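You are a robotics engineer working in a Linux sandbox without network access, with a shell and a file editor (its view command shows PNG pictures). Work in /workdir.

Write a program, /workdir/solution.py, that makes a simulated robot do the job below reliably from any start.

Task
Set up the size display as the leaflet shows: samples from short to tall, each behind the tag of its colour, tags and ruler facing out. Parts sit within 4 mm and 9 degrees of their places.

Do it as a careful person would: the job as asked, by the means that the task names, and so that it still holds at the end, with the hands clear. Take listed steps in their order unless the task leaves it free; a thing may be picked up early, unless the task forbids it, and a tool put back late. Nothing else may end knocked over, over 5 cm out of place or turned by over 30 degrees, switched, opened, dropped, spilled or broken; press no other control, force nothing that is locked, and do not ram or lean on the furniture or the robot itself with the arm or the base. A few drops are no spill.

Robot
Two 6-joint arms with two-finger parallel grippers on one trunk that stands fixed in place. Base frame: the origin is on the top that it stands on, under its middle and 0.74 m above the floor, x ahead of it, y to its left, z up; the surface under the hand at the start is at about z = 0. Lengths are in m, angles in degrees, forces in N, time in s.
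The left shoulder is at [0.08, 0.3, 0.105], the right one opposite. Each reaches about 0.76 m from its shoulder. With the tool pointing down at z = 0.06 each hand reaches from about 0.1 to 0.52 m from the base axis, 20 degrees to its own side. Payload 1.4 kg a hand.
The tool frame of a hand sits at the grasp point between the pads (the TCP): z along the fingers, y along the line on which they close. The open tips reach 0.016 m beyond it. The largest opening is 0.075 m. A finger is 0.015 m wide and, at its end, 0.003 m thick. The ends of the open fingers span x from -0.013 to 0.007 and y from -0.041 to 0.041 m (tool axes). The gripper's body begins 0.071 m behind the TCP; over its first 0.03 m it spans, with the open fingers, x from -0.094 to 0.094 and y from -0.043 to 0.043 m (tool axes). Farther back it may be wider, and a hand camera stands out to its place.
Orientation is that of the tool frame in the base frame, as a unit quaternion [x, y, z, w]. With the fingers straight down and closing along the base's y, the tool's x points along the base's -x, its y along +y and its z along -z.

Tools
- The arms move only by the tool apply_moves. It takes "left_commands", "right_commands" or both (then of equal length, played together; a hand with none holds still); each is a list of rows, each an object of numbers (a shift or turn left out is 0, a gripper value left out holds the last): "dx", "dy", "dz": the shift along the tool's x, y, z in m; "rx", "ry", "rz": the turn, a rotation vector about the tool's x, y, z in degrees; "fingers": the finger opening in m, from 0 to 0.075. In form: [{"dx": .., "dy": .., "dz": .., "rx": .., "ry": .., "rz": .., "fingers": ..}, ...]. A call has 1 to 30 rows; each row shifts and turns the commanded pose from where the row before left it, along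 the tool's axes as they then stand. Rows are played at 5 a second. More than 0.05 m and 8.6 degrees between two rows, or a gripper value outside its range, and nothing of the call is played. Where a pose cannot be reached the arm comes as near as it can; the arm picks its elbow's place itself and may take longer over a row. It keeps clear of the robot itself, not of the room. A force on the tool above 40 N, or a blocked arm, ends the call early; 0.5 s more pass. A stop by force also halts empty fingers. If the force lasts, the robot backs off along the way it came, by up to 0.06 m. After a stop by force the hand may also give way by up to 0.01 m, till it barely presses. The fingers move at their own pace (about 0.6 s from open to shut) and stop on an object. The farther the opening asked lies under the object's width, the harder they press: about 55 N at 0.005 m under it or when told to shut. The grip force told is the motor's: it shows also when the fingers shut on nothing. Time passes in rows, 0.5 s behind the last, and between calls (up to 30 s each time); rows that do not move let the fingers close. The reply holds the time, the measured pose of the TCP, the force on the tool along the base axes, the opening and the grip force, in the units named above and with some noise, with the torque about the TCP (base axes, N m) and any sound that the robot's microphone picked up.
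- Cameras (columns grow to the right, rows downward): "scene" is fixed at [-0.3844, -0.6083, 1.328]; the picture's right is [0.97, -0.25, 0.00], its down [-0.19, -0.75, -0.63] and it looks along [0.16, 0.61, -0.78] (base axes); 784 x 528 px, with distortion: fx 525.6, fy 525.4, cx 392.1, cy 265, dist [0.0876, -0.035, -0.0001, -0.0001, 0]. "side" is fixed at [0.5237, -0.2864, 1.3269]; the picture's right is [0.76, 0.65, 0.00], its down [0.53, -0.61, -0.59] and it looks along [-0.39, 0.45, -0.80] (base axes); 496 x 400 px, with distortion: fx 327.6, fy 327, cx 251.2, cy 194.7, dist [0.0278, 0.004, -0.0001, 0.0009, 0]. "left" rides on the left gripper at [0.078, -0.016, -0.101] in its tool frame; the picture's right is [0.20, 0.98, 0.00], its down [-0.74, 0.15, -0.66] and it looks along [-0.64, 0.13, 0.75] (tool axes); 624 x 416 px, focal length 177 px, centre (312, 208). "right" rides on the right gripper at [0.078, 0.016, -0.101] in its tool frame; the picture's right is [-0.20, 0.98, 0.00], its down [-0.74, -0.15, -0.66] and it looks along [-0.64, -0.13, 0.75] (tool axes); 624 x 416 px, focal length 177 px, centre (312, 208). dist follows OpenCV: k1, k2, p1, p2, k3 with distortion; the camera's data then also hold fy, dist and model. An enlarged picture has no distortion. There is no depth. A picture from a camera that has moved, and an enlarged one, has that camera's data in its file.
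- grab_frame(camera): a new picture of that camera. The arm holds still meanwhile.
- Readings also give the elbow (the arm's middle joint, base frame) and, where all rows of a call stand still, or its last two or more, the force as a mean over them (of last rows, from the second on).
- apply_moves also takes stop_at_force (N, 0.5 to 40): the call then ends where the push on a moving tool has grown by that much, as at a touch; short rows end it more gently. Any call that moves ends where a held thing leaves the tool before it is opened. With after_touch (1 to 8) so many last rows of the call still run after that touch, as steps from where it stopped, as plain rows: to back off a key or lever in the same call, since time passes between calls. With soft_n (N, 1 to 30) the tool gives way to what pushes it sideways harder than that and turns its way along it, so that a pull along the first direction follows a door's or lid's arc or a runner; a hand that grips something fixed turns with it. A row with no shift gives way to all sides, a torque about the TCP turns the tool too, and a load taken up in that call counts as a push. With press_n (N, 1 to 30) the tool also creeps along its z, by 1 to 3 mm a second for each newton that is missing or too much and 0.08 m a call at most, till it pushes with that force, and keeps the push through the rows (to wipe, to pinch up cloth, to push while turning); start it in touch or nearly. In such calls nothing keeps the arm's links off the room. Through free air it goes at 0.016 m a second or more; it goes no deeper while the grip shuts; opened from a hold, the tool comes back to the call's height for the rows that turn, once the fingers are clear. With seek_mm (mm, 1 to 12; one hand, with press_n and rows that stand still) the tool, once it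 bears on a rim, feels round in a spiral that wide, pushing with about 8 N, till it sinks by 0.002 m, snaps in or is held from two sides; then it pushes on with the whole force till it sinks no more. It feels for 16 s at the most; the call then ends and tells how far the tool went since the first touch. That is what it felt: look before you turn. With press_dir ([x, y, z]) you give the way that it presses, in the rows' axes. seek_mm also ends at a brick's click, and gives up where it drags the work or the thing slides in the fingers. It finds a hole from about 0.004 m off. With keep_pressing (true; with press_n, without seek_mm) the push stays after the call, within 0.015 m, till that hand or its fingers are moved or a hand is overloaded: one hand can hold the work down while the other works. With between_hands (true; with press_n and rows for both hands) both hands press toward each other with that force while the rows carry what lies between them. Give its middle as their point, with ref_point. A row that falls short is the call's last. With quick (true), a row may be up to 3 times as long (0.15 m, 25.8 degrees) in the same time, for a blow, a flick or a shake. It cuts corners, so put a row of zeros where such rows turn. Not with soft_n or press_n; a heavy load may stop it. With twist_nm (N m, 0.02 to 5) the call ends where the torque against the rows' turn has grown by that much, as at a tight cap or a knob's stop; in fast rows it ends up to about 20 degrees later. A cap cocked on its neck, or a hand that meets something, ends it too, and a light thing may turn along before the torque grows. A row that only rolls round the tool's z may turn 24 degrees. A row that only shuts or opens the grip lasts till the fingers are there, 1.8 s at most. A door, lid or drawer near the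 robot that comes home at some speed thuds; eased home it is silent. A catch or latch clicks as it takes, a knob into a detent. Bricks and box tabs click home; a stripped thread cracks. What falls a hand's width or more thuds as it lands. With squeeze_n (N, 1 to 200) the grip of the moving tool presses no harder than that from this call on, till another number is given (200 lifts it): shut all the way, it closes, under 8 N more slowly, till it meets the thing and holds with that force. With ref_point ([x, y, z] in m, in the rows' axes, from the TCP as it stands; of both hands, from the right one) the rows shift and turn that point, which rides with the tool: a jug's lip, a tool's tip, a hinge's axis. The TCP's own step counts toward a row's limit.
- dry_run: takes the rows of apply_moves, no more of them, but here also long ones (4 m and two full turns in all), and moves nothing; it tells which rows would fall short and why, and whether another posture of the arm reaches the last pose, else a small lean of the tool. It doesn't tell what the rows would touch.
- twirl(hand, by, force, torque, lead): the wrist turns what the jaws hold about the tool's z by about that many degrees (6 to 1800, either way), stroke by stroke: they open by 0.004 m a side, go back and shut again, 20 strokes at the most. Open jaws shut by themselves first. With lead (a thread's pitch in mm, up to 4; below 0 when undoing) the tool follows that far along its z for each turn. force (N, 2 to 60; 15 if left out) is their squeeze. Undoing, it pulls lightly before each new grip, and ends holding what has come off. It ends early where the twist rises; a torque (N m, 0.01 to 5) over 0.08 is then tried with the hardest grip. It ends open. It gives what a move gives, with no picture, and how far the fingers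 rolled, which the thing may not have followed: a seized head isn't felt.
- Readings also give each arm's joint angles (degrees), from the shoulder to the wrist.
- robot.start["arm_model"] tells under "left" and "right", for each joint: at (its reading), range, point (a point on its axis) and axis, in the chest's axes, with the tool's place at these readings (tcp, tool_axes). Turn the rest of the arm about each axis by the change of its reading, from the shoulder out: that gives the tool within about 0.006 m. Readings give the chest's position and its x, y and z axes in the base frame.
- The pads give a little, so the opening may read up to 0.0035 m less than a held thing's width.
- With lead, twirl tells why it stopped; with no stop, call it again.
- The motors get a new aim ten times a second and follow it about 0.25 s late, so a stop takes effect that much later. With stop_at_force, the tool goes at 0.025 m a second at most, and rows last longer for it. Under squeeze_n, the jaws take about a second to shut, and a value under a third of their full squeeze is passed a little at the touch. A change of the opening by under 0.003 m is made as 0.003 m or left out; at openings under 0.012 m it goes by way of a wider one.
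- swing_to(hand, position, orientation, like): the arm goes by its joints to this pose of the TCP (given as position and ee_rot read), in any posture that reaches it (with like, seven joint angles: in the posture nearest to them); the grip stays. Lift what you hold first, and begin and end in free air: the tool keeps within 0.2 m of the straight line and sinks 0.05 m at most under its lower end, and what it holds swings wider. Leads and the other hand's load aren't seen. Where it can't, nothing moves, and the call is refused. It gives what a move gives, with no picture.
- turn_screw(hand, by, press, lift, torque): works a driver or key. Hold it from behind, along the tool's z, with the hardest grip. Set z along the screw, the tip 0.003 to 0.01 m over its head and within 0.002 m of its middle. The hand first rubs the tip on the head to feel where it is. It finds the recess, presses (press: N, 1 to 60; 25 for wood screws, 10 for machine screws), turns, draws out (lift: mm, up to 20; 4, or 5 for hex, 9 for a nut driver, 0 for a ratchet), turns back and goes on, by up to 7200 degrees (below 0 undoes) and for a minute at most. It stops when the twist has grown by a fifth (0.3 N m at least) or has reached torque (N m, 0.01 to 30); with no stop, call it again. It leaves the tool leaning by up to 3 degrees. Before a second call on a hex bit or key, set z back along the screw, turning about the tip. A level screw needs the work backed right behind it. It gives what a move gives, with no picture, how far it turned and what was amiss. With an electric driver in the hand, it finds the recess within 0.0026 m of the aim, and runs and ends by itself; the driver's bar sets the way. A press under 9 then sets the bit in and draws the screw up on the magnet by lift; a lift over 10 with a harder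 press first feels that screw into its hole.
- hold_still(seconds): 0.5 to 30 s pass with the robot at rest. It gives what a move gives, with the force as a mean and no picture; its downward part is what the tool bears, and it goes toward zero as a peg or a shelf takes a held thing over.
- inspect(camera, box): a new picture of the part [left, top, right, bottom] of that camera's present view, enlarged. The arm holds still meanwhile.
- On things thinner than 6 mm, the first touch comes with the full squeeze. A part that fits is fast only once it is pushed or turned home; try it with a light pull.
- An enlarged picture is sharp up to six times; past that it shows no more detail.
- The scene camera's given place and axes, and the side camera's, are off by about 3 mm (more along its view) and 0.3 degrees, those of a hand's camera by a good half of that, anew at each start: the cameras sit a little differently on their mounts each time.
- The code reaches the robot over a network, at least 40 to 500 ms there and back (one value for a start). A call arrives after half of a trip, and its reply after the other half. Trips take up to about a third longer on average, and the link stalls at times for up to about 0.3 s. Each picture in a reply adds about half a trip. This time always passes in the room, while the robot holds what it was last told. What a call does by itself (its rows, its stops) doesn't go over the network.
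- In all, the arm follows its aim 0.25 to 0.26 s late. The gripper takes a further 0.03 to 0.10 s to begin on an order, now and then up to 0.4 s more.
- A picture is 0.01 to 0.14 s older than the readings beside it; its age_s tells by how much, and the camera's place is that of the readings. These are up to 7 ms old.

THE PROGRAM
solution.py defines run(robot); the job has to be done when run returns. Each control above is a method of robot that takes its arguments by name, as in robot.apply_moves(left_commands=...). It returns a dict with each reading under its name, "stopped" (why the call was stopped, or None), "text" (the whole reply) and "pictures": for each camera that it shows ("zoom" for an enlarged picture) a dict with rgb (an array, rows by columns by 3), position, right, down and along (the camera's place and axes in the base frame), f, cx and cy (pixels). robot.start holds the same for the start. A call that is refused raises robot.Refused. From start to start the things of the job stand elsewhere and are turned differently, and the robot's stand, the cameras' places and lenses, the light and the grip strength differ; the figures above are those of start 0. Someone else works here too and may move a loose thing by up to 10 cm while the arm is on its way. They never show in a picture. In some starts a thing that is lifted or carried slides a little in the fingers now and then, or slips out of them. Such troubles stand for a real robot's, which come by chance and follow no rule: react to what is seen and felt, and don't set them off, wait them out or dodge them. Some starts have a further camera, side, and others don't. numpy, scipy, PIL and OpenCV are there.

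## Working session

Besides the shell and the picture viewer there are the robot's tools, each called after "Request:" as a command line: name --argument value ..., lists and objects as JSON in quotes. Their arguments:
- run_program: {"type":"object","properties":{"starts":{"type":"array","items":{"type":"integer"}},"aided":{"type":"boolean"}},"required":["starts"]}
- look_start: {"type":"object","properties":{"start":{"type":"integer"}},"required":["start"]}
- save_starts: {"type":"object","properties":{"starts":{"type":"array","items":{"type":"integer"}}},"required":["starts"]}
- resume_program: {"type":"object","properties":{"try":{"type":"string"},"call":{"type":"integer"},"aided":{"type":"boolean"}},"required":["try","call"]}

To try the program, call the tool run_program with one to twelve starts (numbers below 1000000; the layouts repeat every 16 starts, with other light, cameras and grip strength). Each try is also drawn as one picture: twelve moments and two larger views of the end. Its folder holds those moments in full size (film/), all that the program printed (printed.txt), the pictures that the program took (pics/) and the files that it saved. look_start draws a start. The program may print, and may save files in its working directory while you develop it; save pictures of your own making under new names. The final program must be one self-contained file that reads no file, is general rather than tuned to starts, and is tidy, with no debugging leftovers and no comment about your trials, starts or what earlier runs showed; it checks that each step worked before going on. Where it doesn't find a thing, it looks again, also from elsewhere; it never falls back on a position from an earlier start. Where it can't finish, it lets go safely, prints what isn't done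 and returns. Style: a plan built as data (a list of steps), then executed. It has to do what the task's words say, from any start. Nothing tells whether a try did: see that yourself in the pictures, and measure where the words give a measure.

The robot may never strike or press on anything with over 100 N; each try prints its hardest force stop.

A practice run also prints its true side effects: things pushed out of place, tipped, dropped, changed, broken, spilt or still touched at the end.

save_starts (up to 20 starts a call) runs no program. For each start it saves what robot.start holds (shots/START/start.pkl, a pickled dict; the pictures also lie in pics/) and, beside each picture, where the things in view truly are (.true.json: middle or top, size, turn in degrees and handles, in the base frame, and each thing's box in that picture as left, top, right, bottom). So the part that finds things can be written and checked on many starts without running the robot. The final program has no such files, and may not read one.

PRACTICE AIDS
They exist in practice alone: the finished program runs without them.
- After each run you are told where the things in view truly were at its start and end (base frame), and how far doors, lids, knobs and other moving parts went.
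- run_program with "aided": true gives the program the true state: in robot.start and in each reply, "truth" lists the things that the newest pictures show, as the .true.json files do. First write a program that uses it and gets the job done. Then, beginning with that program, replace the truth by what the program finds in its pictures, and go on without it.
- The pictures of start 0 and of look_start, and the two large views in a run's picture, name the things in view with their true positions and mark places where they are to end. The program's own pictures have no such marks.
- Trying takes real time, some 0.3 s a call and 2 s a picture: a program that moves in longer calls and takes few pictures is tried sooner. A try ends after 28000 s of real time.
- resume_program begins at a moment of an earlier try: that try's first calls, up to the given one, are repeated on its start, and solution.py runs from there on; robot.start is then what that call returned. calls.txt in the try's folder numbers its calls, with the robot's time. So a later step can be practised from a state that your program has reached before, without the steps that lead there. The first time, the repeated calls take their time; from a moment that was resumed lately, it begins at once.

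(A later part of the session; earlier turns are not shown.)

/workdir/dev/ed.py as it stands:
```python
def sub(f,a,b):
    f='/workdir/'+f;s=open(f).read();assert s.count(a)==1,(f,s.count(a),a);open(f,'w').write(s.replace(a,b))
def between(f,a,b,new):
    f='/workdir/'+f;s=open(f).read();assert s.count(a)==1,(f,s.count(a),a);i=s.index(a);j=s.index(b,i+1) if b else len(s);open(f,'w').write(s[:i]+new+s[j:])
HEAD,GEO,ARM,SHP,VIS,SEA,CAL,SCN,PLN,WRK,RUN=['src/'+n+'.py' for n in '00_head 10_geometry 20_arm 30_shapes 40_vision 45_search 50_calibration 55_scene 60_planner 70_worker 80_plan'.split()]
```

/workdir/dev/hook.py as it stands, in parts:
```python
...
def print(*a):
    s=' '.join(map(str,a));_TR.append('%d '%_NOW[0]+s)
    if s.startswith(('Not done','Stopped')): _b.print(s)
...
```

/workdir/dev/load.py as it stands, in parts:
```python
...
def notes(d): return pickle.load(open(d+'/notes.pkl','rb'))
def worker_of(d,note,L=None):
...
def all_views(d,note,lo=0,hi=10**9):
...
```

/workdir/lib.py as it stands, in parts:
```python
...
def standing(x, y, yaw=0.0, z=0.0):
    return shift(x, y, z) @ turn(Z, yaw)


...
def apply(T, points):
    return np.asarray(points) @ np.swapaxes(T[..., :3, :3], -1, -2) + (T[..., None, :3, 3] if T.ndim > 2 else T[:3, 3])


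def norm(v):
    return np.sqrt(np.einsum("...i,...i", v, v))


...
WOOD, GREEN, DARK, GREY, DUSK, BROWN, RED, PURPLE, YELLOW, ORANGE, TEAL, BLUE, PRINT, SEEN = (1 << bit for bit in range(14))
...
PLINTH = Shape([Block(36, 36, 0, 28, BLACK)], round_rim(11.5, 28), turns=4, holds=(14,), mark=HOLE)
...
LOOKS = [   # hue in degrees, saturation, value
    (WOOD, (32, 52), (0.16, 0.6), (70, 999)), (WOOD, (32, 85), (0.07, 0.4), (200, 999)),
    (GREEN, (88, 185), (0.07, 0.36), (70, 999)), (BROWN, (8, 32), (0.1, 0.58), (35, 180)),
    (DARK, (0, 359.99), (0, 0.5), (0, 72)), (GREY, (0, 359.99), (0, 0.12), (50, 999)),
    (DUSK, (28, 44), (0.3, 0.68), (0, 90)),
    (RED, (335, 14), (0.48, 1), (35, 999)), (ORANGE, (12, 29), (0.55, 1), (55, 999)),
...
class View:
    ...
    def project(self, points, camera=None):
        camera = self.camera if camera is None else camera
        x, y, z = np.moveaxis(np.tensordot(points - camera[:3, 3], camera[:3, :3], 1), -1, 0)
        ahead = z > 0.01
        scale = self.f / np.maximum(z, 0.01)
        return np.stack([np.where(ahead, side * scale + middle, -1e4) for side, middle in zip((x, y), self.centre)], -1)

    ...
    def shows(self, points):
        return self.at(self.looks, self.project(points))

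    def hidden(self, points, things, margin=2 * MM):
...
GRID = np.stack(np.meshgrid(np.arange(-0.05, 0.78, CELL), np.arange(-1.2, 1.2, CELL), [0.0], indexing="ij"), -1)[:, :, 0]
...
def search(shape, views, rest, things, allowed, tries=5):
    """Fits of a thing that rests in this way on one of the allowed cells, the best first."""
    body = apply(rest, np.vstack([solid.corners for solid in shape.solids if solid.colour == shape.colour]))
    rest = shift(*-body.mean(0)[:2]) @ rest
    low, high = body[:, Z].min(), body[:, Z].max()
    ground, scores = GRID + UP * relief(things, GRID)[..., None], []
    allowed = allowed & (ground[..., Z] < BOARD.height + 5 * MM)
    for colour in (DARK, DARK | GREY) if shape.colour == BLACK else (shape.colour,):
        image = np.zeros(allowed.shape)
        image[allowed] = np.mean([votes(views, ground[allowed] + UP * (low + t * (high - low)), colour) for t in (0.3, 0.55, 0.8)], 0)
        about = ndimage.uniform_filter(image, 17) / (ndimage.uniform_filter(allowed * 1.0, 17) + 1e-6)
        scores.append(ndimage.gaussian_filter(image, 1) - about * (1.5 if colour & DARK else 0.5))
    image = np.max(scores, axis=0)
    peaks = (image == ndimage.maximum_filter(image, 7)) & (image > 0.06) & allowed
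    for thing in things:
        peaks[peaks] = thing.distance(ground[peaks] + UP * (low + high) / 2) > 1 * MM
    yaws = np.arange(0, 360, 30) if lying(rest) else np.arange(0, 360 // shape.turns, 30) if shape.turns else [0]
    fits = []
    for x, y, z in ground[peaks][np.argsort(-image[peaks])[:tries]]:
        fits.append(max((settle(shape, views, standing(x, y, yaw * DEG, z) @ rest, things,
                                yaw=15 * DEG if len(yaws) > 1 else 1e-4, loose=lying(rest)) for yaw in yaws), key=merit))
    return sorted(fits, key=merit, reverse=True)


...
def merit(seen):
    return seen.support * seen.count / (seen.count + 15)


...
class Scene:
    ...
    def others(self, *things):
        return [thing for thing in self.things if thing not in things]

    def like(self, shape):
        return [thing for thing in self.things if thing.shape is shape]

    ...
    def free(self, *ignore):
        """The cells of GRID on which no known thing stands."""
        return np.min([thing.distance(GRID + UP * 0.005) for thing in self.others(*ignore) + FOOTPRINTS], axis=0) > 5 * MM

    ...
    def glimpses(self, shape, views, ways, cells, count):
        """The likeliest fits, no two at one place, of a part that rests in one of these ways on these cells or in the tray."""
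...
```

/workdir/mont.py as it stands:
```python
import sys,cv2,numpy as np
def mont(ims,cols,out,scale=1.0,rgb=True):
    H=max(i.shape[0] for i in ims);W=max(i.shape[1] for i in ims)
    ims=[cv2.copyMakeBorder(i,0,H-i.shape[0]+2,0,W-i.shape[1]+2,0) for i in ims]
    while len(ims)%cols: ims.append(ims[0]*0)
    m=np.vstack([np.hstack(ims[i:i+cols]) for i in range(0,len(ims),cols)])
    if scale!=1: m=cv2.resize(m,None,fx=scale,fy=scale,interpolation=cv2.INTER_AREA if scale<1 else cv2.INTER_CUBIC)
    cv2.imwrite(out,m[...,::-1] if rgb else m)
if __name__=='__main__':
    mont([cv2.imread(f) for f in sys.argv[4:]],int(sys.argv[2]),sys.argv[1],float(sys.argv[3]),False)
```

```bash
cd /workdir; cat src/70_worker.py
```

```text
# ---------------------------------------------------------------- the skills

def around(thing, room):
    """The corners of a box round a thing."""
    return np.vstack([apply(thing.pose, thing.shape.corners) + room * np.array(way) for way in np.vstack([np.eye(3), -np.eye(3)])])


@dataclass
class Load:
    """A part that is in a hand, the seat that it is meant for, and how often it has missed that."""
    part: Thing
    grip: Grip
    seat: Seat
    held: np.ndarray        # its pose in the tool when it was taken, or last seen to have slid
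    misses: int = 0


class Worker:
    def __init__(self, robot):
        self.arms = [Arm(robot, hand) for hand in SIDES]
        self.scene, self.load = None, None
        self.arm = self.arms[0]     # the one that is out over the bench

    # Getting about

    def room(self, arm, **limits):
        if self.load and self.load.grip.arm is arm:
            return Room(self.scene, arm, arm.width, apply(inv(self.load.grip.tool), self.load.part.shape.skin), **limits)
        return Room(self.scene, arm, arm.opening, **limits)

    def park(self, **limits):
        if joint_distance(self.arm.read, self.arm.parked) > 0.02:
            self.room(self.arm, **limits).go(self.arm.parked)

    def use(self, arm):
        if arm is not self.arm:
            self.park()
            self.arm = arm

    def walk_round(self, arm, points, near, far, count, **limits):
        """Stop at several places from which the arm's camera sees these points."""
        self.use(arm)
        room, used = self.room(arm, **limits), []
        with suppress(Failed):
            arm.rise(TRAVEL_GAP - room.gaps(arm.read[None])[0, 0])
        for _ in range(count):
            q = room.vantage(points, near, far, used)
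            if q is not None:
                used.append(q)
                with suppress(Failed):
                    room.go(q)
                    yield

    def nearest_arm(self, thing):
        return min(self.arms, key=lambda arm: norm((arm.foot - thing.pose)[:3, 3]))

    # Looking

    def sweep(self, yaws):
        """Views of the whole bench from both hands, high above it."""
        views = []
        for arm in self.arms:
            for way in (1, -1):
                for yaw in yaws[::way]:
                    arm.travel([raised(yaw * arm.side, -15 * way * arm.side, 90 * way * arm.side)])
                    views += [look(arm), zoom(arm, (0, 0, 312, 208)), zoom(arm, (312, 0, 624, 208))]
            arm.travel([arm.parked])
        return views

    def survey(self):
        """Find the things. Views of the board, from afar and then from ever nearer, tell the arms' errors."""
        for arm in self.arms:
            arm.rise(0.03)
            arm.travel([raised(arm.read[0] / DEG)], fingers=0.012)
        views = self.sweep(range(-80, 101, 30))
        for arm in self.arms:
            arm.gains = whiteness([view.rgb for view in views[::3] if view.arm is arm])
        self.scene = Scene(self.arms, views, find_board(views))
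        for margin in (25 * MM, 0.0):
            board, things = self.scene.board, self.scene.others(self.scene.board)
            top = apply(board.pose, [row[0] for row in BOARD.rims[::5]])
            for arm in self.arms:
                views += [look(arm, around(board, 0.02)) for _ in self.walk_round(arm, top, 0.17, 0.3 + 2 * margin, 4, margin=margin)]
                self.park(margin=margin)
            pose = calibrate(views, board.pose, 12 * MM, things=things, roam=True)
            self.scene = Scene(self.arms, views, calibrate(views, pose, 5 * MM, things=things))
        self.settle_doubts()

    def views_round(self, thing, radius):
        """Ever more views, three at least, of all within the radius of a thing. The arm keeps above its height."""
        middle = apply(thing.pose, thing.shape.corners.mean(0))
        ring = middle + Rod.spokes(np.arange(8) * np.pi / 4) * (radius + thing.shape.radius)
        top = max(apply(inner.pose, inner.shape.corners)[:, Z].max() for inner in self.scene.with_contents(thing))
        arm, views = self.load.grip.arm if self.load else self.nearest_arm(thing), []
        for _ in self.walk_round(arm, np.vstack([middle, (middle + ring) / 2]), 0.16 + radius / 2, 0.27 + radius / 2, 5, floor=min(top, 0.1)):
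            views.append(look(arm, np.vstack([ring, around(thing, 0.02)])))
            if len(views) >= 3:
                yield views

    def examine(self, part, glimpse):
        """Take a close look at what may be a lost part; tells whether it is."""
        views = self.views_round(Thing(part.name, part.shape, glimpse), 0.03)
        return any(self.scene.identify(part, glimpse, some) for some in itertools.islice(views, 2))

    def seek(self, thing, radius=0.13):
        """Look for a lost thing round the place where it was. A part that is not found there is forgotten."""
        if not thing.shape.holds:
            return any(self.scene.find_holder(thing, views, radius) for views in self.views_round(thing, radius))
        self.scene.things = self.scene.others(thing)
        near, tried = norm((GRID - thing.pose[:3, 3])[..., :2]) < radius + thing.shape.height / 2, []
        for views in itertools.islice(self.views_round(thing, radius), 0, None, 2):
            for glimpse in [seen.pose for seen in self.scene.glimpses(thing.shape, views, rests(thing.shape), near, 2)] + [thing.pose]:
                if all(norm(apply(glimpse, thing.shape.middle) - middle) > 0.02 for middle in tried):
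                    tried.append(apply(glimpse, thing.shape.middle))
                    if self.examine(thing, glimpse):
                        return True
        return False

    def settle_doubts(self):
        """Take a closer look at the glimpses of parts that are still missing."""
        for part in list(self.scene.doubts):
            if self.scene.missing(part.shape):
                self.scene.doubts.remove(part)
                self.examine(part, part.pose)

    def look_again(self, name, shape):
        """Search all over the bench, from new places, for a missing part."""
        self.park()
        views = self.sweep(np.arange(-75, 96, 28) + RANDOM.uniform(-5, 5))
        self.scene.doubts = [Thing(name, shape, seen.pose) for seen in self.scene.glimpses(shape, views, rests(shape), True, 5)]
        self.settle_doubts()

    def in_hand(self):
        if not self.load:
            return []
        self.load.part.pose = self.load.grip.arm.tool() @ inv(self.load.grip.tool)
        return [self.load.part]

    def look_round(self):
        """A wide view, in which everything has to be where it was."""
        view = look(self.arm)
        self.scene.watch(view, self.in_hand())
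        return view

    def measure(self, thing, view, reach, up, tilt, least=0.5):
        """The pose of a resting thing in a near view. The low things that stand in it help to tell."""
        group = [inner for inner in self.scene.with_contents(thing) if inner is thing or inner.shape.height < 0.05]
        spread = sliding(thing.pose, reach, 6 * DEG if thing.shape.turns or lying(thing.pose) else 1e-4, up, tilt)
        others, is_part = self.scene.others(*group) + self.in_hand(), bool(thing.shape.holds)
        lenient = thing.shape not in TAGS.values()      # by its edges alone, an empty slot would pass for a tag
        fits = [fit(Group(group), [view], thing.pose @ shift(x), spread, others, reach, lenient=lenient)
                for x in ((0,) if is_part else (0, -6 * MM, 6 * MM))]
        seen = best_of(fits, 1.05)
        print("   see", thing.name, round(seen.support, 2), seen.count, untwist(inv(thing.pose) @ seen.pose) / U, [f is seen for f in fits].index(True))  # dbg
        if seen.count < least * seen.sought or (is_part and seen.count < 12):
            raise Lost(thing)
        return seen.pose if seen.count >= 12 else thing.pose

    def relocate(self, thing, view, reach=10 * MM):
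        """Correct the pose of a resting thing and its contents; gives how far it was off."""
        before = thing.pose
        self.scene.move(thing, self.measure(thing, view, reach, 1.3 * MM if thing.shape.holds else 3 * MM, 0.4 * DEG))
        return norm((thing.pose - before)[:3, 3])

    def measure_grip(self, view):
        """Correct how the part sits in the hand: it may have slid or swung between the pads."""
        part, grip = self.load.part, self.load.grip
        if not grip.is_shut_on_part():
            raise Failed(f"the {part.name} slipped out of the fingers")

        def fit_from(held, doubt=1):
            spread = spread_in(held, [2 * MM * doubt, 1 * MM, 2 * MM * doubt, 0.6 * DEG, 1.5 * DEG * doubt ** 2, 0.8 * DEG])
            return fit(part.shape, [view], view.tool @ held, spread, self.scene.things, 6 * MM * doubt, lenient=True)

        first = fit_from(self.load.held)
        seen = best_of([first, fit_from(inv(grip.tool))], 1.15)
        if seen.support < 0.55:
            other = best_of([fit_from(PAD @ turn(Y, swung * DEG) @ inv(PAD) @ inv(grip.tool) @ shift(z=slid * MM), 2)
                             for swung, slid in itertools.product((0, -12, 12, -26, 26), (0, -7))], 1.1)
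            seen = other if other.support > max(0.75, seen.support + 0.25) else seen
        print("   held", round(seen.support, 2), seen.count, untwist(inv(view.tool) @ seen.pose @ inv(self.load.held)) / U, seen is first, round(first.support, 2))  # dbg
        if seen.support > 0.4 and seen.count >= 12:
            grip.tool = inv(seen.pose) @ view.tool
            if seen is not first:
                self.load.held = inv(grip.tool)

    def sight(self, seat):
        """Measure the seat's holder and the part in the hand in one picture."""
        place = Thing("seat", PLINTH, seat.pose)
        view = look(self.arm, np.vstack([around(self.in_hand()[0], 0.008), around(place, 0.04)]))
        self.measure_grip(view)
        self.relocate(seat.holder, view, 5 * MM)

    # Taking and placing

    def take(self, part, grip, seat):
        arm, opening = grip.arm, grip.width + SPARE
        holder = self.scene.holder_of(part)
        self.use(arm)
        if arm.opening > opening:
            arm.set_fingers(opening)
        for _ in range(3):
            tool = part.pose @ grip.tool
            way = way_out(self.scene, arm, part, part.pose, tool, grip.width)[1]
            if way is None:
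                raise Failed(f"there is no room to take the {part.name}")
            self.room(arm).go(arm.solve(shift(*way) @ tool))
            if arm.opening < opening:
                arm.set_fingers(opening)
            view = self.look_round()
            if holder and part.shape.turns == 1:
                off = self.relocate(holder, view)
                with suppress(Lost):
                    self.relocate(holder, look(arm, around(part, 0.05)), 4 * MM)
            else:
                off = self.relocate(part, look(arm, around(part, 0.025)))
            if off < 7 * MM:
                break
        tool, depth = part.pose @ grip.tool, self.scene.depth_of(part)
        try:
            arm.glide(shift(*way * 0.75) @ tool)
            arm.glide(shift(*way * 0.08) @ tool)
            arm.home_in(tool, PAD[:3, 3], 1.5 * MM)
            if part.shape.turns == 1 and lying(part.pose):      # the fingertips come down on the top that it lies on
                arm.glide(shift(z=-5 * MM) @ tool, 0.015, PAD[:3, 3], -1 * UP)
            print("   land", untwist(inv(tool) @ arm.tool()) / U)  # dbg
            arm.set_fingers(0)
            print("   width", arm.width / MM, grip.width / MM)  # dbg
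            if not grip.is_shut_on_part():
                raise Lost(part)
        except Failed:
            arm.set_fingers(opening)
            arm.glide(shift(*way) @ tool)
            raise
        grip.tool = grip.tool @ twist(untwist(inv(tool) @ arm.tool()) * [1, 0, 1, 0, 1, 0])     # the pads square up the rest
        self.scene.things.remove(part)
        self.load = Load(part, grip, seat, inv(grip.tool))
        arm.rise(depth + HOVER)
        self.measure_grip(look(arm, around(self.in_hand()[0], 0.012)))

    def insert(self):
        """Dip the part's toe into the seat, draw it to the wall, stand the part up there and press it home. Gives its pose."""
        part, grip, arm = self.load.part, self.load.grip, self.arm
        for margin in (0, -2.5 * MM):
            cost, entry = choose_entry(self.scene, part, grip, self.load.seat, variants(part.shape), margin)
            if np.isfinite(cost):
                break
        else:
            raise Failed(f"there is no room to set the {part.name} in")
        seat = entry.seat
        print("  entry", round(cost, 2), entry.toe / MM, entry.slant / DEG, "in tool", unit(entry.inset) @ grip.tool[:3, :3])  # dbg
        for _ in range(3):
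            self.room(arm).go(arm.solve(entry.pose(HOVER) @ grip.tool))
            if self.relocate(seat.holder, self.look_round(), 12 * MM) < 8 * MM:
                break
        self.sight(seat)
        arm.glide(entry.pose(5 * MM) @ grip.tool)
        self.sight(seat)
        toe = apply(inv(grip.tool), entry.toe)
        wall = apply(entry.pose(0, 0), entry.toe)
        toward = -seat.pose[:3, :3] @ entry.inset / INSET
        firm = toward * (0.3 if seat.holder.shape is RACK else 1)     # the rack slides easily
        across = seat.pose[:3, Y] if part.shape.turns == 1 else unit(toward)

        def off():
            return apply(arm.tool(), toe) - wall

        def dbg(tag):  # dbg
            print("    ", tag, off() @ seat.pose[:3, :3] / MM, untwist(inv(seat.pose) @ arm.tool() @ inv(grip.tool))[3:] / DEG, (arm.aim - arm.read) / DEG)  # dbg

        def dip(aside):
            over = shift(*aside * across) @ entry.pose(1.5 * MM) @ grip.tool
            if aside:
                arm.glide(shift(z=1.5 * MM) @ over)
            arm.home_in(over, toe, 0.7 * MM)
            dbg("over")  # dbg
            for _ in range(2):
                arm.nudge(toe, -UP * (off()[Z] + INSET + 0.5 * MM))
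                dbg("dip ")  # dbg
                if off()[Z] < -2.5 * MM or abs(off() @ across - aside) > 2 * MM and part.shape.turns == 1:
                    break
            return off()[Z] < -2.5 * MM

        if not any(dip(aside * MM) for aside in (0, 1.2, -1.2)):
            raise Failed(f"the {part.name} missed its seat")
        arm.nudge(toe, (1 - off() @ toward / (toward @ toward * MM)) * MM * toward - UP * np.clip(off()[Z] + INSET, 0, 0.5 * MM))
        dbg("wall")  # dbg
        for _ in range(2):
            arm.sway(toe, 0.2 * across, 0.9 * firm)
            dbg("push")  # dbg
            if off() @ unit(toward) > -2 * MM:
                break
        home = seat.pose @ grip.tool
        arm.glide(shift(z=max(seat.depth + off()[Z] - 3 * MM, 0)) @ home, 0.015, toe, 1.1 * firm - 2 * UP)
        dbg("up  ")  # dbg
        arm.glide(home, 0.015, toe, -4 * UP)
        dbg("home")  # dbg
        if off()[Z] + seat.depth > 3.5 * MM or norm(off()[:2]) > 9 * MM:
            raise Failed(f"the {part.name} did not go in")
        return seat.pose

    def costs_at(self, stop):
        """What it costs to put the part in the hand down there, for each variant. The fingertips may touch the top."""
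        part, grip, lifted = self.load.part, self.load.grip, Seat(stop.holder, shift(z=4 * MM) @ stop.local, stop.depth)
        return station_costs(self.scene, grip.arm, part, lifted, grip.tool[None], np.array([grip.width]))[0]

    def set_down(self):
        """Put the part on the bare bench. Gives its pose."""
        part, grip, seat, arm = self.load.part, self.load.grip, self.load.seat, self.arm
        costs = self.costs_at(seat)
        if np.isinf(costs.min()):
            raise Failed(f"there is no room to set the {part.name} down")
        pose = seat.pose @ variants(part.shape)[costs.argmin()]
        self.room(arm).go(arm.solve(shift(z=HOVER) @ pose @ grip.tool))
        self.measure_grip(look(arm, around(self.in_hand()[0], 0.012)))
        arm.glide(pose @ grip.tool, 0.015, inv(grip.tool)[:3, 3], -3 * UP)
        return shift(*(self.in_hand()[0].pose - pose)[:2, 3]) @ pose

    def let_go(self, pose):
        """Leave the part in the hand at this pose, and draw back."""
        part, grip, arm = self.load.part, self.load.grip, self.arm
        arm.play([arm.read, arm.read])
        arm.set_fingers(grip.width + SPARE)
        part.pose, self.load = pose, None
        tool = arm.tool(arm.read)
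        way = way_out(self.scene, arm, part, pose, shift(z=2 * MM) @ tool, grip.width)[1]
        self.scene.things.append(part)
        arm.glide(shift(*UP * 0.03 if way is None else way) @ tool, 0.05)

    def place(self):
        """Bring the part to its seat, let go of it and look how it stands."""
        part, seat = self.load.part, self.load.seat
        self.let_go(self.insert() if seat.depth else self.set_down())
        if seat.depth:
            self.confirm(part, seat)
        else:
            self.relocate(part, look(self.arm, around(part, 0.04)))

    def confirm(self, part, seat):
        """Look whether a part is in its seat: from where the hand is, then from other sides."""
        pose, points = None, apply(part.pose, part.shape.skin[part.shape.skin[:, Z] > seat.depth])
        for _ in itertools.chain([None], self.walk_round(self.arm, points, 0.15, 0.25, 3)):
            view = look(self.arm, around(part, 0.04))
            with suppress(Lost):
                self.relocate(seat.holder, view, 6 * MM)
                pose = self.measure(part, view, 4 * MM, 3 * MM, 3 * DEG, 0.5 if part.shape.turns == 1 else 0.78)
                if seat.has(Thing(part.name, part.shape, pose)):
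                    break
        else:
            if pose is None:
                raise Lost(part)
            part.pose = pose
        if part.fallen and part.shape.turns == 1:
            views = [look(self.arm, around(part, 0.01)) for _ in self.walk_round(self.arm, points, 0.15, 0.25, 5)]
            part.pose = right_way_round(part.shape, views, part.pose, part.pose, self.scene.others(part))

    # Deciding

    def choose(self, parts, seat):
        """Which of these parts to take, the grip, and where to take it: to the seat or to a stop on the way."""
        parts = [part for part in parts if norm((part.pose - seat.pose)[:3, 3]) < 0.025] or parts
        starts = {part: Seat(BENCH, part.pose, self.scene.depth_of(part)) for part in parts}
        moves = [(part, grip, seat) for part in parts if (grip := choose_grip(self.scene, part, starts[part], seat))]
        if moves:
            return min(moves, key=lambda move: move[1].cost)
        for part in parts:
            if move := choose_stop(self.scene, part, starts[part], seat, self.scene.stops_for(part, seat)):
                return part, *move
        return None

    def recover(self, trouble):
        """Get clear after something went wrong, and find what is lost."""
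        print("  TROUBLE", trouble)  # dbg
        lost = trouble.thing if isinstance(trouble, Lost) else None
        with suppress(Failed):
            if self.load and not self.load.grip.is_shut_on_part():
                lost, self.load = self.in_hand()[0], None
                lost.pose = standing(*lost.pose[:2, 3], heading(lost.pose))
            if self.load:
                self.load.misses += 1
                rim = self.load.seat.pose[Z, 3] + self.load.seat.depth
                self.arm.rise(rim + HOVER - self.in_hand()[0].pose[Z, 3])
            if lost:
                self.seek(lost)

    def put_aside(self):
        """Put whatever is in the hand down where it can wait or, as a last resort, on what is right under it."""
        stops = self.scene.stops_for(self.load.part) if self.load else ()
        for stop in itertools.islice((stop for stop in stops if self.load and np.isfinite(self.costs_at(stop).min())), 12):
            try:
                self.load.seat = stop
                self.place()
            except Failed as trouble:
                self.recover(trouble)
        for part in self.in_hand():
            skin = apply(part.pose, part.shape.skin)
            self.arm.glide(shift(z=(relief(self.scene.things, skin) - skin[:, Z]).max()) @ self.arm.tool(self.arm.read), 0.015)
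            self.let_go(self.in_hand()[0].pose)
            self.seek(part)

    def set_up(self, name, shape, seat, is_placed):
        """Get a part of this shape into the seat, in several attempts if need be."""
        trouble, searched = "it does not stay in its place", False
        for _ in range(12):
            try:
                if self.load and self.load.misses >= 3:
                    self.put_aside()
                if not self.load:
                    if any(seat.has(part) for part in self.scene.like(shape)):
                        return
                    parts = [part for part in self.scene.like(shape) if not is_placed(part)]
                    if not parts and not searched:
                        searched = True
                        self.look_again(name, shape)
                        continue
                    if not (move := self.choose(parts, seat)):
                        trouble = "it is out of reach" if parts else "it was not found"
                        break
                    print("  take", move[0].name, move[0].pose[:3, 3] / MM, move[1].arm.hand, round(move[1].cost, 2), round(lean(move[1].tool @ TOOL_DOWN) / DEG), round(move[1].width / MM), move[2] is seat)  # dbg
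                    self.take(*move)
                self.place()
            except Failed as failure:
                trouble = str(failure)
                self.recover(failure)
        self.put_aside()
        raise Failed(trouble)

    def review(self):
        """Look at the whole display from several sides, and find whatever has left its place."""
        board = self.scene.board
        for _ in self.walk_round(self.nearest_arm(board), around(board, 0.0)[:8], 0.22, 0.34, 3, margin=10 * MM):
            try:
                self.look_round()
            except Lost as trouble:
                self.recover(trouble)
```

```bash
cd /workdir; cat src/80_plan.py dev/load.py dev/hook.py build.py; cat dev/t_sv.py dev/t_150b.py
```

```text
# ---------------------------------------------------------------- the plan

@dataclass(eq=False)
class Step:
    """A part, and its place on the board: x and y, and the heights of the seat's floor and rim (mm)."""
    stage: int              # the number of its picture on the leaflet
    what: str
    shape: Shape
    x: float
    y: float
    floor: float
    rim: float
    after: "Step" = None    # the step that makes its seat

    def seat(self, board):
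        return Seat(board, shift(self.x * MM, self.y * MM, self.floor * MM), (self.rim - self.floor) * MM)

    def is_done(self, scene):
        return bool(scene) and any(self.seat(scene.board).has(part) for part in scene.like(self.shape))


PLAN = [Step(2, f"plinth {k + 1}", PLINTH, x, 20, 20, 28) for k, x in enumerate(PLACES)]
PLAN += [Step(3, name, shape, plinth.x, 20, 30, 48, plinth) for (name, shape), plinth in zip(SAMPLES.items(), PLAN)]
PLAN += [Step(4, "ruler", RULER, RULER_PLACE, 20, 8, 28)]
PLAN += [Step(5, f"{name}'s tag", shape, x, -40, 16, 28) for (name, shape), x in zip(TAGS.items(), PLACES)]


def carry_out(worker, troubles):
    """Do the steps that are not done, stage by stage; one that fails gets a second turn at the end of its stage."""
    scene = worker.scene

    def is_placed(part):
        return any(step.shape is part.shape and step.seat(scene.board).has(part) for step in PLAN)

    for _, stage in itertools.groupby(PLAN, lambda step: step.stage):
        for step in list(stage) * 2:
            if step.after and not step.after.is_done(scene):
                troubles[step] = f"{step.after.what} is not in place"
            elif not step.is_done(scene) and not worker.load:
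                print("STEP", step.what)  # dbg
                try:
                    worker.set_up(step.what, step.shape, step.seat(scene.board), is_placed)
                except Failed as failure:
                    troubles[step] = failure


def run(robot):
    worker, troubles = Worker(robot), {}
    try:
        worker.survey()
        carry_out(worker, troubles)
        print("STEP review")  # dbg
        worker.review()
        carry_out(worker, troubles)
        worker.park()
    except (Failed, robot.Refused) as failure:
        print(f"Stopped, as {failure}.")
    for step in PLAN:
        if not step.is_done(worker.scene):
            print(f"Not done: {step.what}, as {troubles.get(step, 'the work did not get that far')}.")
import sys,glob,pickle,os; sys.path.insert(0,'/workdir')
from lib import *
from mont import mont
np.set_printoptions(precision=3,suppress=True,linewidth=170)
def load(d):
    L=pickle.load(open(d+'/log.pkl','rb'));files=sorted(f for f in glob.glob(d+'/pics/*.png') if not os.path.basename(f).startswith('000_'))
    files.sort(key=lambda f:int(os.path.basename(f).split('_')[0]));it=iter(files)
    for i,(n,kw,r) in enumerate(L):
        for c,p in r.get('pictures',{}).items():
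            p['file']=f'{d}/pics/000_{c}.png' if i==0 else next(it)
    return L
def rgb(p): return cv2.imread(p['file'])[...,::-1].copy()
def sdir(n): return glob.glob(f'/workdir/runs/01[01]_start{32+n}')[0]
def truth_of(L):
    out=[]
    for n,kw,r in L:
        for t in r.get('truth',[]) or []:
            if not any(o['name']==t['name'] and norm(np.subtract(o['centre'],t['centre']))<.01 for o in out): out.append(t)
    return out
def views_of(d):
    L=load(d)
    class R: start=L[0][2]
    arms={h:Arm(R,h) for h in SIDES};V=[];cmd={h:links(a.read)[-1] for h,a in arms.items()}
    for n,kw,r in L[1:]:
        if n=='apply_moves':
            for h,a in arms.items():
                for row in kw.get(h+'_commands',[]): cmd[h]=cmd[h]@rowT(row)
                a.note(r);a.aim=joints_for(cmd[h])
        elif n in('grab_frame','inspect'):
            p=list(r['pictures'].values())[0];v=View(arms[kw['camera']],dict(p,rgb=rgb(p)));v.file=p['file'];V.append(v)
    for a in arms.values():
        W=[v.rgb for v in V if v.arm is a and v.f<200]
        if W: a.gains=whiteness(W)
    return arms,V,truth_of(L)
def draw(v,things,im=None,k=1):
    im=cv2.resize(v.rgb,None,fx=k,fy=k,interpolation=cv2.INTER_CUBIC) if im is None else im
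    for t in things:
        P=apply(t.pose,t.shape.edges(apply(inv(t.pose),v.camera[:3,3]))[0]);h=v.hidden(P,[o for o in things if o is not t])
        for p,hh in zip(v.project(P),h):
            if v.inside(p): cv2.circle(im,tuple(((p*k-.5)*16).astype(int)),12,(255,0,255) if not hh else (0,200,255),-1,cv2.LINE_AA,4)
    return im
ORDER=['pill capsule','monocular','penlight','key light','match case']
def scene(n):
    arms,V,T=views_of(sdir(n));E,B=pickle.load(open(f'/workdir/tmp/cal{n}.pkl','rb'))
    for h,a in arms.items(): a.error=E[h]
    for v in V: v.locate()
    tb=[t for t in T if t['name']=='display board'][0];G=B@inv(standing(*tb['centre'][:2],tb['yaw']*DEG))
    P=lambda t:G@standing(*t['centre'][:2],t['yaw']*DEG,t['foot_top_z'][0])
    th=[Thing('board',BOARD,B)];ru=[t for t in T if t['name']=='short ruler'][0];th.append(Thing('ruler',RULER,P(ru)))
    tags=sorted([t for t in T if t['name']=='size tag'],key=lambda t:-t['centre'][1])
    R=P(tags[0]);R=R@shift(.135-norm(np.subtract(tags[0]['centre'],ru['centre'])[:2]),0,-.012)
    for k,x in zip(ORDER,PLACES): th.append(Thing(k+' tag',TAGS[k],R@shift(x*MM,0,.012)))
    th.append(Thing('rack',RACK,R))
    for t in T:
        if t['name']=='plinth': th.append(Thing('plinth',PLINTH,P(t)))
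        if t['name'] in SAMPLES: th.append(Thing(t['name'],SAMPLES[t['name']],P(t)))
    return arms,V,th
def crop(v,shape,pose,things=(),size=240,slack=3):
    eye=v.camera[:3,3];P=apply(pose,shape.edges(apply(inv(pose),eye))[0]);uv=v.project(P);keep=v.inside(uv,4);keep[keep]=~v.hidden(P[keep],things)
    off,_=v.find_edges(shape,pose,slack,things);c=v.project(apply(pose,shape.corners));c=c[v.inside(c,-100)] if v.inside(c,-100).any() else c
    m=(c.max(0)+c.min(0))/2;k=size/(np.ptp(c,axis=0).max()*1.25+12);A=np.array([[k,0,size/2-k*(m[0]-.5)-.5],[0,k,size/2-k*(m[1]-.5)-.5]])
    im=cv2.warpAffine(v.rgb,A,(size,size),flags=cv2.INTER_CUBIC);im=(255*(im/255)**.7).astype(np.uint8)
    for p,o in zip(uv[keep],off): cv2.circle(im,tuple((((p-m)*k+size/2-.5)*16).astype(int)),18,(255,0,0) if np.isnan(o) else (0,255,0) if abs(o)<1.3 else (255,255,0),-1,cv2.LINE_AA,4)
    return im
def fake_scene(n):
    arms,V,th=scene(n);S=Scene.__new__(Scene);S.arms=list(arms.values());S.board=th[0];S.things=list(th)
    S.things+=[Thing('leaflet',LEAFLET,p,8*MM) for p in pickle.load(open(f'/workdir/tmp/leaf{n}.pkl','rb'))]
    pen=[t for t in th if t.name=='penlight'][0]
    W=[v for v in V if v.f<200]
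    tray=settle(TRAY,V,best_oblong(votes(V,GRID+UP*.02,BROWN)*(norm(GRID-pen.pose[:3,3])<.16)*(th[[t.name for t in th].index('rack')].distance(GRID)>.005),TRAY),S.things,yaw=2*DEG);S.things.append(Thing('tray',TRAY,tray.pose))
    S.wide=W;S.map_clutter();return S,V
def moves(d,h='left'):
    L=load(d)
    class R: start=L[0][2]
    a=Arm(R,h);cmd=links(a.read)[-1];out=[]
    for i,(nm,kw,r) in enumerate(L):
        if nm=='apply_moves' and h+'_commands' in kw and 'refused' not in r:
            A=[joints_for(cmd)]
            for row in kw[h+'_commands']: cmd=cmd@rowT(row);A.append(joints_for(cmd))
            q0=a.read;a.note(r);out.append(dict(i=i,aims=np.array(A),q0=q0,q=a.read,kw=kw,r=r))
            if r['stopped'] or any('out of reach' in k for k in r): cmd=links(a.read)[-1]
    return out
ALLSHAPES=dict(board=BOARD,rack=RACK,tray=TRAY,leaflet=LEAFLET,plinth=PLINTH,ruler=RULER,**SAMPLES,**{k+' tag':s for k,s in TAGS.items()})
def fits(d):
    L=load(d);F=pickle.load(open(d+'/fits.pkl','rb'))
    class R: start=L[0][2]
    for f in F:
        def mk(f=f):
            a=Arm(R,f['hand']);a.error=f['error'];a.gains=f['gains'];a.read=f['q'];a.aim=f['q']+f['pull'];a.width=f['width']
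            k=f['call']
            while not L[k][2].get('pictures'): k-=1
            p=list(L[k][2]['pictures'].values())[0];return View(a,dict(p,rgb=rgb(p))),(ALLSHAPES[f['shape']] if isinstance(f['shape'],str) else Group([Thing(n,ALLSHAPES[n],P) for n,P in f['shape']])),[Thing(n,ALLSHAPES[n],P) for n,P in f['things']]
        f['make']=mk
    return F
def show_fit(f,pose=None,k=1):
    v,shape,things=f['make']();pose=f['pose'] if pose is None else pose;eye=v.camera[:3,3];P=apply(pose,shape.edges(apply(inv(pose),eye))[0]);uv=v.project(P);keep=v.inside(uv,4);keep[keep]=~v.hidden(P[keep],things)
    off,_=v.find_edges(shape,pose,4,things,f.get("lenient",False));im=(255*(cv2.resize(v.rgb,None,fx=k,fy=k)/255)**.7).astype(np.uint8)
    for p,o in zip(uv[keep],off): cv2.circle(im,tuple(((p*k-.5)*16).astype(int)),28,(255,0,0) if np.isnan(o) else (0,255,0) if abs(o)<1.3 else (255,255,0),-1,cv2.LINE_AA,4)
    cv2.putText(im,'%d %s %.2f %d'%(f['call'],f['shape'] if isinstance(f['shape'],str) else f['shape'][0][0],f['support'],f['count']),(5,20),0,.7,(255,0,255),2);return im
def rowT(row): return twist([round(row.get(k,0),n)*u for k,u,n in zip(("dx","dy","dz","rx","ry","rz"),(1,1,1,DEG,DEG,DEG),(4,4,4,2,2,2))])
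def notes(d): return pickle.load(open(d+'/notes.pkl','rb'))
def worker_of(d,note,L=None):
    L=L or load(d)
    class R: start=L[0][2]
    w=Worker(R)
    for a,s in zip(w.arms,note['arms']): a.__dict__.update(_c.deepcopy(s));a.command=links(a.aim)[-1]
    S=Scene.__new__(Scene);S.arms=w.arms;S.things=[Thing(n,ALLSHAPES[n],P.copy(),b) for n,P,b in note['things']];S.board=S.things[0];S.doubts=[]
    sh=GRID[::2,::2].shape[:2]+(50,);S.taken=np.unpackbits(note['taken'])[:np.prod(sh)].reshape(sh)>0;S.keep_clutter(True)
    w.scene=S;w.arm=w.arms[note['arm']=='right']
    if note['load']:
        n,tool,width,h,local,depth=note['load'];w.load=Load(Thing(n,ALLSHAPES[n]),Grip(w.arm,tool,width),Seat(S.like(ALLSHAPES[h])[0] if h else BENCH,local,depth),inv(tool));w.in_hand()
    return w
import copy as _c
def all_views(d,note,lo=0,hi=10**9):
    L=load(d)
    class R: start=L[0][2]
    arms={h:Arm(R,h) for h in SIDES};V=[];cmd={h:links(a.read)[-1] for h,a in arms.items()}
    for a,s in zip(arms.values(),note['arms']): a.error=s['error'];a.gains=s['gains']
    for i,(n,kw,r) in enumerate(L):
        if i==0 or 'refused' in r: continue
        if i>hi: break
        if n=='swing_to':
            a=arms[kw['hand']];cmd[a.hand]=links(a.read)[-1];a.aim=a.read;a.note(r)
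        elif n=='apply_moves':
            for h,a in arms.items():
                for row in kw.get(h+'_commands',[]): cmd[h]=cmd[h]@rowT(row)
                a.note(r)
                if r['stopped'] and h+'_commands' in kw: cmd[h]=links(a.read)[-1]
                a.aim=joints_for(cmd[h])
        elif n in('grab_frame','inspect') and i>=lo:
            p=list(r['pictures'].values())[0];v=View(arms[kw['camera']],dict(p,rgb=rgb(p)));v.call=i;v.file=p['file'];V.append(v)
    return V
import pickle as _pickle, traceback as _tb, builtins as _b, sys as _sys
_TR=[];_NOW=[0]
def print(*a):
    s=' '.join(map(str,a));_TR.append('%d '%_NOW[0]+s)
    if s.startswith(('Not done','Stopped')): _b.print(s)
class _Logger:
    def __init__(s, robot):
        s.r, s.start, s.Refused, s.log = robot, robot.start, robot.Refused, []
        s.keep('start', {}, robot.start)
    def keep(s, name, kw, reply):
        r = {k: v for k, v in reply.items() if k != 'text' or name in ('dry_run',) or kw.get('press_n') or reply.get('stopped')}
        r['pictures'] = {c: {k: v for k, v in p.items() if k != 'rgb'} for c, p in reply.get('pictures', {}).items()}
        s.log.append((name, kw, r));_NOW[0]=len(s.log)-1
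    def __getattr__(s, name):
        def call(**kw):
            try: reply = getattr(s.r, name)(**kw)
            except s.Refused as e:
                s.log.append((name, kw, dict(refused=str(e)))); raise
            s.keep(name, kw, reply); return reply
        return call
_fit=fit;NOTES=[];_FITS=[]
def _nm(shape): return ([k for k,s in ALLSHAPES.items() if s is shape]+[None])[0]
def fit(shape,views,pose,spread,things=(),reach=.008,slack=0.0,lenient=False):
    f=_fit(shape,views,pose,spread,things,reach,slack,lenient)
    who=_sys._getframe(1).f_code.co_name
    if len(views)==1 and who not in('calibrate','settle','<genexpr>','find_board'):
        v=views[0];nm=[(_nm(m.shape),m.pose) for m in shape.members] if isinstance(shape,Group) else _nm(shape)
        if nm: _FITS.append(dict(call=_NOW[0],who=who,shape=nm,start=pose,pose=f.pose,spread=spread,reach=reach,lenient=lenient,support=f.support,count=f.count,hand=v.arm.hand,q=v.q,pull=v.pull,width=v.width,error=v.arm.error.copy(),gains=v.arm.gains,
            things=[(_nm(t.shape),t.pose) for t in things if _nm(t.shape)]))
    return f
ALLSHAPES=dict(board=BOARD,rack=RACK,tray=TRAY,leaflet=LEAFLET,plinth=PLINTH,ruler=RULER,**SAMPLES,**{k+' tag':s for k,s in TAGS.items()})
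_run = run
def run(robot):
    np.set_printoptions(precision=1,suppress=True,linewidth=170)
    L = _Logger(robot)
    try: _run(L)
    except Exception: print(_tb.format_exc()[-1500:]);_b.print(_tb.format_exc()[-200:])
    finally:
        _pickle.dump(L.log, open('log.pkl', 'wb')); _pickle.dump(NOTES, open('notes.pkl', 'wb')); _pickle.dump(_FITS, open('fits.pkl', 'wb')); open('trace.txt','w').write('\n'.join(_TR)+'\n')
        _b.print('troubles',sum('TROUBLE' in t for t in _TR))
import copy as _copy
_recover=Worker.recover;_choose=Worker.choose
def _snap(w,tag):
    S=w.scene;ld=w.load
    NOTES.append(dict(call=_NOW[0],tag=tag,things=[(_nm(t.shape),t.pose.copy(),t.berth) for t in S.things],taken=np.packbits(S.taken),arm=w.arm.hand,
        arms=[dict(error=a.error,read=a.read,aim=a.aim,width=a.width,opening=a.opening,barred=list(a.barred),gains=a.gains) for a in w.arms],
        load=ld and (_nm(ld.part.shape),ld.grip.tool.copy(),ld.grip.width,_nm(ld.seat.holder.shape),ld.seat.local,ld.seat.depth)))
def _rec(w,t): _snap(w,str(t));return _recover(w,t)
def _cho(w,*a):
    m=_choose(w,*a)
    if m is None or not NOTES: _snap(w,'choose')
    return m
Worker.recover=_rec;Worker.choose=_cho
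#!/usr/bin/env python3
"""build.py [dev-file ...]: lib.py = src/*; solution.py = src/* + dev files, or without dev files the tidy final file"""
import glob,sys,re
src='\n\n'.join(open(f).read() for f in sorted(glob.glob('/workdir/src/*.py')))
open('/workdir/lib.py','w').write(src)
if sys.argv[1:]:
    out=src+''.join('\n\n'+open(f).read() for f in sys.argv[1:])
else:
    out=re.sub(r'\n        def dbg.*\n.*# dbg\n','',src)
    out=''.join(l for l in out.splitlines(True) if not l.rstrip().endswith('# dbg'))
compile(out,'solution.py','exec')
open('/workdir/solution.py','w').write(out)
print(out.count('\n'),'lines')
from load import *
import lib,time
lib.print=lambda *a:None
for d in sys.argv[1:]:
    d='/workdir/runs/'+d;N=notes(d)[0];V=all_views(d,N,0,N['call'])
    for dk in ((DARK,DARK|GREY),(DARK,DARK|GREY,BLACK),(DARK,BLACK)):
        lib.DARKS=dk
        w=worker_of(d,N);S=w.scene;true=S.like(PLINTH);S.things=S.others(*true)
        G=S.glimpses(PLINTH,V,[np.eye(4)],S.free(),13)
        print(d[-8:],len(true),[('%.2f'%merit(g))+('*' if any(norm((g.pose-t.pose)[:3,3])<.01 for t in true) else '') for g in G[:8]])
    del V
from load import *
d='/workdir/runs/026_start150';N=notes(d)[0];w=worker_of(d,N)
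V=all_views(d,N,0,236)
print([a.gains for a in w.arms])
names='WOOD GREEN BROWN DARK GREY DUSK RED ORANGE YELLOW TEAL BLUE PURPLE PRINT'.split()
for p in ((.288,.694),(.362,.604),(.385,.529),(.572,.559),(.098,.458)):
    P=np.array([[*p,z] for z in(.008,.015,.022)]);rows=[]
    for v in V:
        s=v.shows(P)
        if s[1]:
            hsv=cv2.cvtColor(np.minimum(np.stack([v.at(v.rgb[...,c].copy(),v.project(P)) for c in range(3)],-1)*v.arm.gains,255).astype(np.float32)[None],cv2.COLOR_RGB2HSV)[0][1]
            rows.append('%d%s:%d/%.2f/%d:%s'%(v.call,v.arm.hand[0],*hsv,'+'.join(n[:3] for n in names if s[1]&globals()[n])))
    print(p,' '.join(rows[:14]))
```

```bash
cd /workdir/dev; export OMP_NUM_THREADS=1; ls ../runs | grep -E "^02[0-9]" | tr '\n' ' '; cat > t_dk.py <<'E'
from load import *
import lib
lib.print=lambda *a:None
for d in sys.argv[1:]:
    d='/workdir/runs/'+d;N=notes(d)[0];V=all_views(d,N,0,min(N['call'],240))
    w=worker_of(d,N);S=w.scene;true=[t.pose for t in S.like(PLINTH)]
    if '150' in d: true+= [standing(.288,.694,0),standing(.362,.604,0)]
    rows=[]
    for v in V:
        hsv=cv2.cvtColor(np.minimum(v.rgb*v.arm.gains,255).astype(np.float32),cv2.COLOR_RGB2HSV)
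        wood=hsv[...,2][(v.looks&WOOD)>0]
        if len(wood)<5000: continue
        for P in true:
            p=apply(P,np.array([[0,0,.014]]))
            if v.shows(p)[0] and not v.hidden(p,[t for t in S.things if t.shape is not PLINTH])[0]:
                u=v.project(p)[0].astype(int);h=np.median(hsv[u[1]-1:u[1]+2,u[0]-1:u[0]+2].reshape(-1,3),0);rows.append([*h,np.median(wood),h[2]/np.median(wood),v.arm.hand=='left'])
    R=np.array(rows);R=R[R[:,5]>0]
    print(d[-8:],len(R),'hue',np.percentile(R[:,0],[25,50,75]).round(),'sat',np.percentile(R[:,1],[25,50,75]).round(2),'val',np.percentile(R[:,2],[25,50,75]).round(),'wood',np.percentile(R[:,3],[10,50,90]).round(),'ratio',np.percentile(R[:,4],[25,50,75,90]).round(2))
    del V
E
(PYTHONPATH=. python3 t_dk.py 026_start142 026_start143 026_start146 026_start147 026_start149 026_start150 026_start157 > ../tmp/o1.txt 2>&1 &  PYTHONPATH=. python3 t_dk.py $(ls ../runs | grep -E "^025") > ../tmp/o2.txt 2>&1; wait); cat ../tmp/o1.txt ../tmp/o2.txt
```

```text
020_start100 020_start102 020_start103 020_start106 020_start107 020_start108 020_start99 021_start99 022_start99 023_start112 023_start113 023_start115 023_start117 023_start119 023_start121 023_start122 024_start112 025_start130 025_start132 025_start134 025_start136 025_start139 025_start140 025_start141 026_start142 026_start143 026_start146 026_start147 026_start149 026_start150 026_start157 Traceback (most recent call last):
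  File "/workdir/dev/t_dk.py", line 1, in <module>
    from load import *
  File "/workdir/dev/load.py", line 2, in <module>
    from lib import *
  File "/workdir/lib.py", line 13, in <module>
    import cv2
ModuleNotFoundError: No module named 'cv2'
Traceback (most recent call last):
  File "/workdir/dev/t_dk.py", line 1, in <module>
    from load import *
  File "/workdir/dev/load.py", line 2, in <module>
    from lib import *
  File "/workdir/lib.py", line 13, in <module>
    import cv2
ModuleNotFoundError: No module named 'cv2'
```

```bash
cd /workdir/dev; export OMP_NUM_THREADS=1; echo $PYTHONPATH; (python3 t_dk.py 026_start142 026_start143 026_start146 026_start147 026_start149 026_start150 026_start157 > ../tmp/o1.txt 2>&1 &  python3 t_dk.py $(ls ../runs | grep -E "^025") > ../tmp/o2.txt 2>&1; wait); cat ../tmp/o1.txt ../tmp/o2.txt
```

```text
start142 54 hue [169. 205. 251.] sat [0.04 0.05 0.07] val [46. 53. 59.] wood [165. 193. 228.] ratio [0.22 0.27 0.33 0.39]
start143 65 hue [131. 161. 170.] sat [0.03 0.04 0.05] val [40. 54. 74.] wood [170. 196. 206.] ratio [0.21 0.29 0.38 0.54]
start146 68 hue [195. 207. 221.] sat [0.04 0.05 0.07] val [43. 57. 68.] wood [176. 212. 251.] ratio [0.2  0.28 0.35 0.54]
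start147 59 hue [184. 195. 222.] sat [0.03 0.04 0.06] val [43. 59. 92.] wood [152. 196. 233.] ratio [0.21 0.31 0.46 0.78]
start149 82 hue [ 79. 148. 195.] sat [0.03 0.04 0.06] val [30. 45. 64.] wood [168. 217. 246.] ratio [0.14 0.21 0.32 0.44]
start150 45 hue [16. 21. 34.] sat [0.07 0.13 0.21] val [64. 70. 77.] wood [193. 216. 234.] ratio [0.31 0.33 0.39 0.52]
start157 62 hue [ 99. 169. 221.] sat [0.04 0.05 0.06] val [47. 55. 76.] wood [179. 227. 231.] ratio [0.21 0.27 0.37 0.72]
start130 67 hue [175. 206. 265.] sat [0.03 0.04 0.07] val [45. 61. 72.] wood [166. 203. 249.] ratio [0.22 0.28 0.37 0.54]
start132 48 hue [ 38. 214. 274.] sat [0.03 0.04 0.08] val [44. 54. 62.] wood [175. 203. 224.] ratio [0.22 0.28 0.31 0.36]
start134 46 hue [ 31. 177. 241.] sat [0.04 0.06 0.08] val [49. 55. 65.] wood [174. 199. 228.] ratio [0.25 0.28 0.34 0.44]
start136 45 hue [ 22. 124. 154.] sat [0.02 0.04 0.08] val [54. 68. 87.] wood [190. 212. 228.] ratio [0.24 0.32 0.46 0.59]
start139 63 hue [ 55. 192. 278.] sat [0.04 0.07 0.11] val [40. 48. 69.] wood [172. 218. 239.] ratio [0.18 0.25 0.34 0.55]
start140 76 hue [163. 194. 212.] sat [0.05 0.06 0.08] val [31. 46. 59.] wood [158. 199. 231.] ratio [0.14 0.24 0.33 0.49]
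start141 62 hue [119. 198. 287.] sat [0.04 0.06 0.12] val [40. 51. 70.] wood [168. 201. 223.] ratio [0.19 0.26 0.39 0.63]
```

```bash
cd /workdir/dev; export OMP_NUM_THREADS=1; cat > e9.py <<'E'
from ed import *
sub(SEA,"""(image > 0.06) & allowed
""","""(image > 0.06) & allowed & (GRID[..., X] > -0.04)
""")
E
python3 e9.py; cd ..; python3 build.py dev/hook.py; cd dev; cat > t_sv.py <<'E'
from load import *
import lib,time
lib.print=lambda *a:None
L0=list(lib.LOOKS)
for d in sys.argv[1:]:
    d='/workdir/runs/'+d;N=notes(d)[0];V=all_views(d,N,0,min(N['call'],236 if '150' in d else 999))
    for extra in ([],[(DARK,(0,359.99),(0,.28),(0,95))]):
        lib.LOOKS[:]=L0+extra
        for v in V: v.__dict__.pop('colours',None);v.__dict__.pop('looks',None)
        w=worker_of(d,N);S=w.scene;true=S.like(PLINTH);S.things=S.others(*true);T=[t.pose for t in true]
        if '150' in d: T+= [standing(.288,.694,0),standing(.362,.604,0)]
        G=S.glimpses(PLINTH,V,[np.eye(4)],S.free(),13)
        print(d[-8:],len(T),' '.join(('%.2f'%merit(g))+('*' if any(norm((g.pose-t)[:3,3])<.02 for t in T) else '') for g in G[:9]),flush=True)
    del V
E
(python3 t_sv.py 026_start150 026_start142 026_start143 026_start146 026_start147 > ../tmp/o1.txt 2>&1 &  python3 t_sv.py 026_start149 026_start157 025_start136 025_start139 025_start141 > ../tmp/o2.txt 2>&1; wait); cat ../tmp/o1.txt ../tmp/o2.txt
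```

```text
2226 lines
start150 5 0.69* 0.68* 0.55* 0.52* 0.51 0.28 0.25 0.20 0.17
start150 5 0.81* 0.71* 0.62* 0.60* 0.58* 0.49 0.28 0.20 0.17
start142 5 0.78* 0.77* 0.73* 0.73* 0.69* 0.38 0.29 0.21 0.20
start142 5 0.80* 0.78* 0.76* 0.74* 0.72* 0.53 0.38 0.30 0.28
start143 5 0.89* 0.85* 0.82* 0.81* 0.69* 0.21 0.20 0.16 0.13
start143 5 0.90* 0.85* 0.83* 0.83* 0.70* 0.27 0.22 0.20 0.19
start146 5 0.88* 0.85* 0.77* 0.77* 0.77* 0.26 0.20 0.17 0.17
start146 5 0.89* 0.83* 0.80* 0.77* 0.77* 0.27 0.24 0.20 0.17
start147 5 0.90* 0.89* 0.88* 0.67* 0.60* 0.36 0.34 0.31 0.28
start147 5 0.90* 0.89* 0.88* 0.68* 0.60* 0.45 0.40 0.31 0.29
start149 5 0.95* 0.90* 0.84* 0.83* 0.82* 0.42 0.25 0.21 0.17
start149 5 0.95* 0.91* 0.83* 0.83* 0.83* 0.37 0.23 0.21 0.20
start157 5 0.88* 0.85* 0.84* 0.79* 0.78* 0.48 0.25 0.23 0.23
start157 5 0.90* 0.85* 0.84* 0.83* 0.79* 0.52 0.44 0.24 0.21
start136 5 0.83* 0.80* 0.79* 0.78* 0.64* 0.44 0.31 0.24 0.23
start136 5 0.86* 0.84* 0.84* 0.83* 0.67* 0.43 0.24 0.24 0.23
start139 5 0.94* 0.86* 0.73* 0.70* 0.69* 0.35 0.32 0.16 0.15
start139 5 0.94* 0.86* 0.76* 0.72* 0.70* 0.35 0.32 0.25 0.21
start141 5 0.86* 0.86* 0.83* 0.82* 0.71* 0.60 0.24 0.21 0.20
start141 5 0.87* 0.86* 0.84* 0.83* 0.74* 0.37 0.32 0.30 0.26
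```

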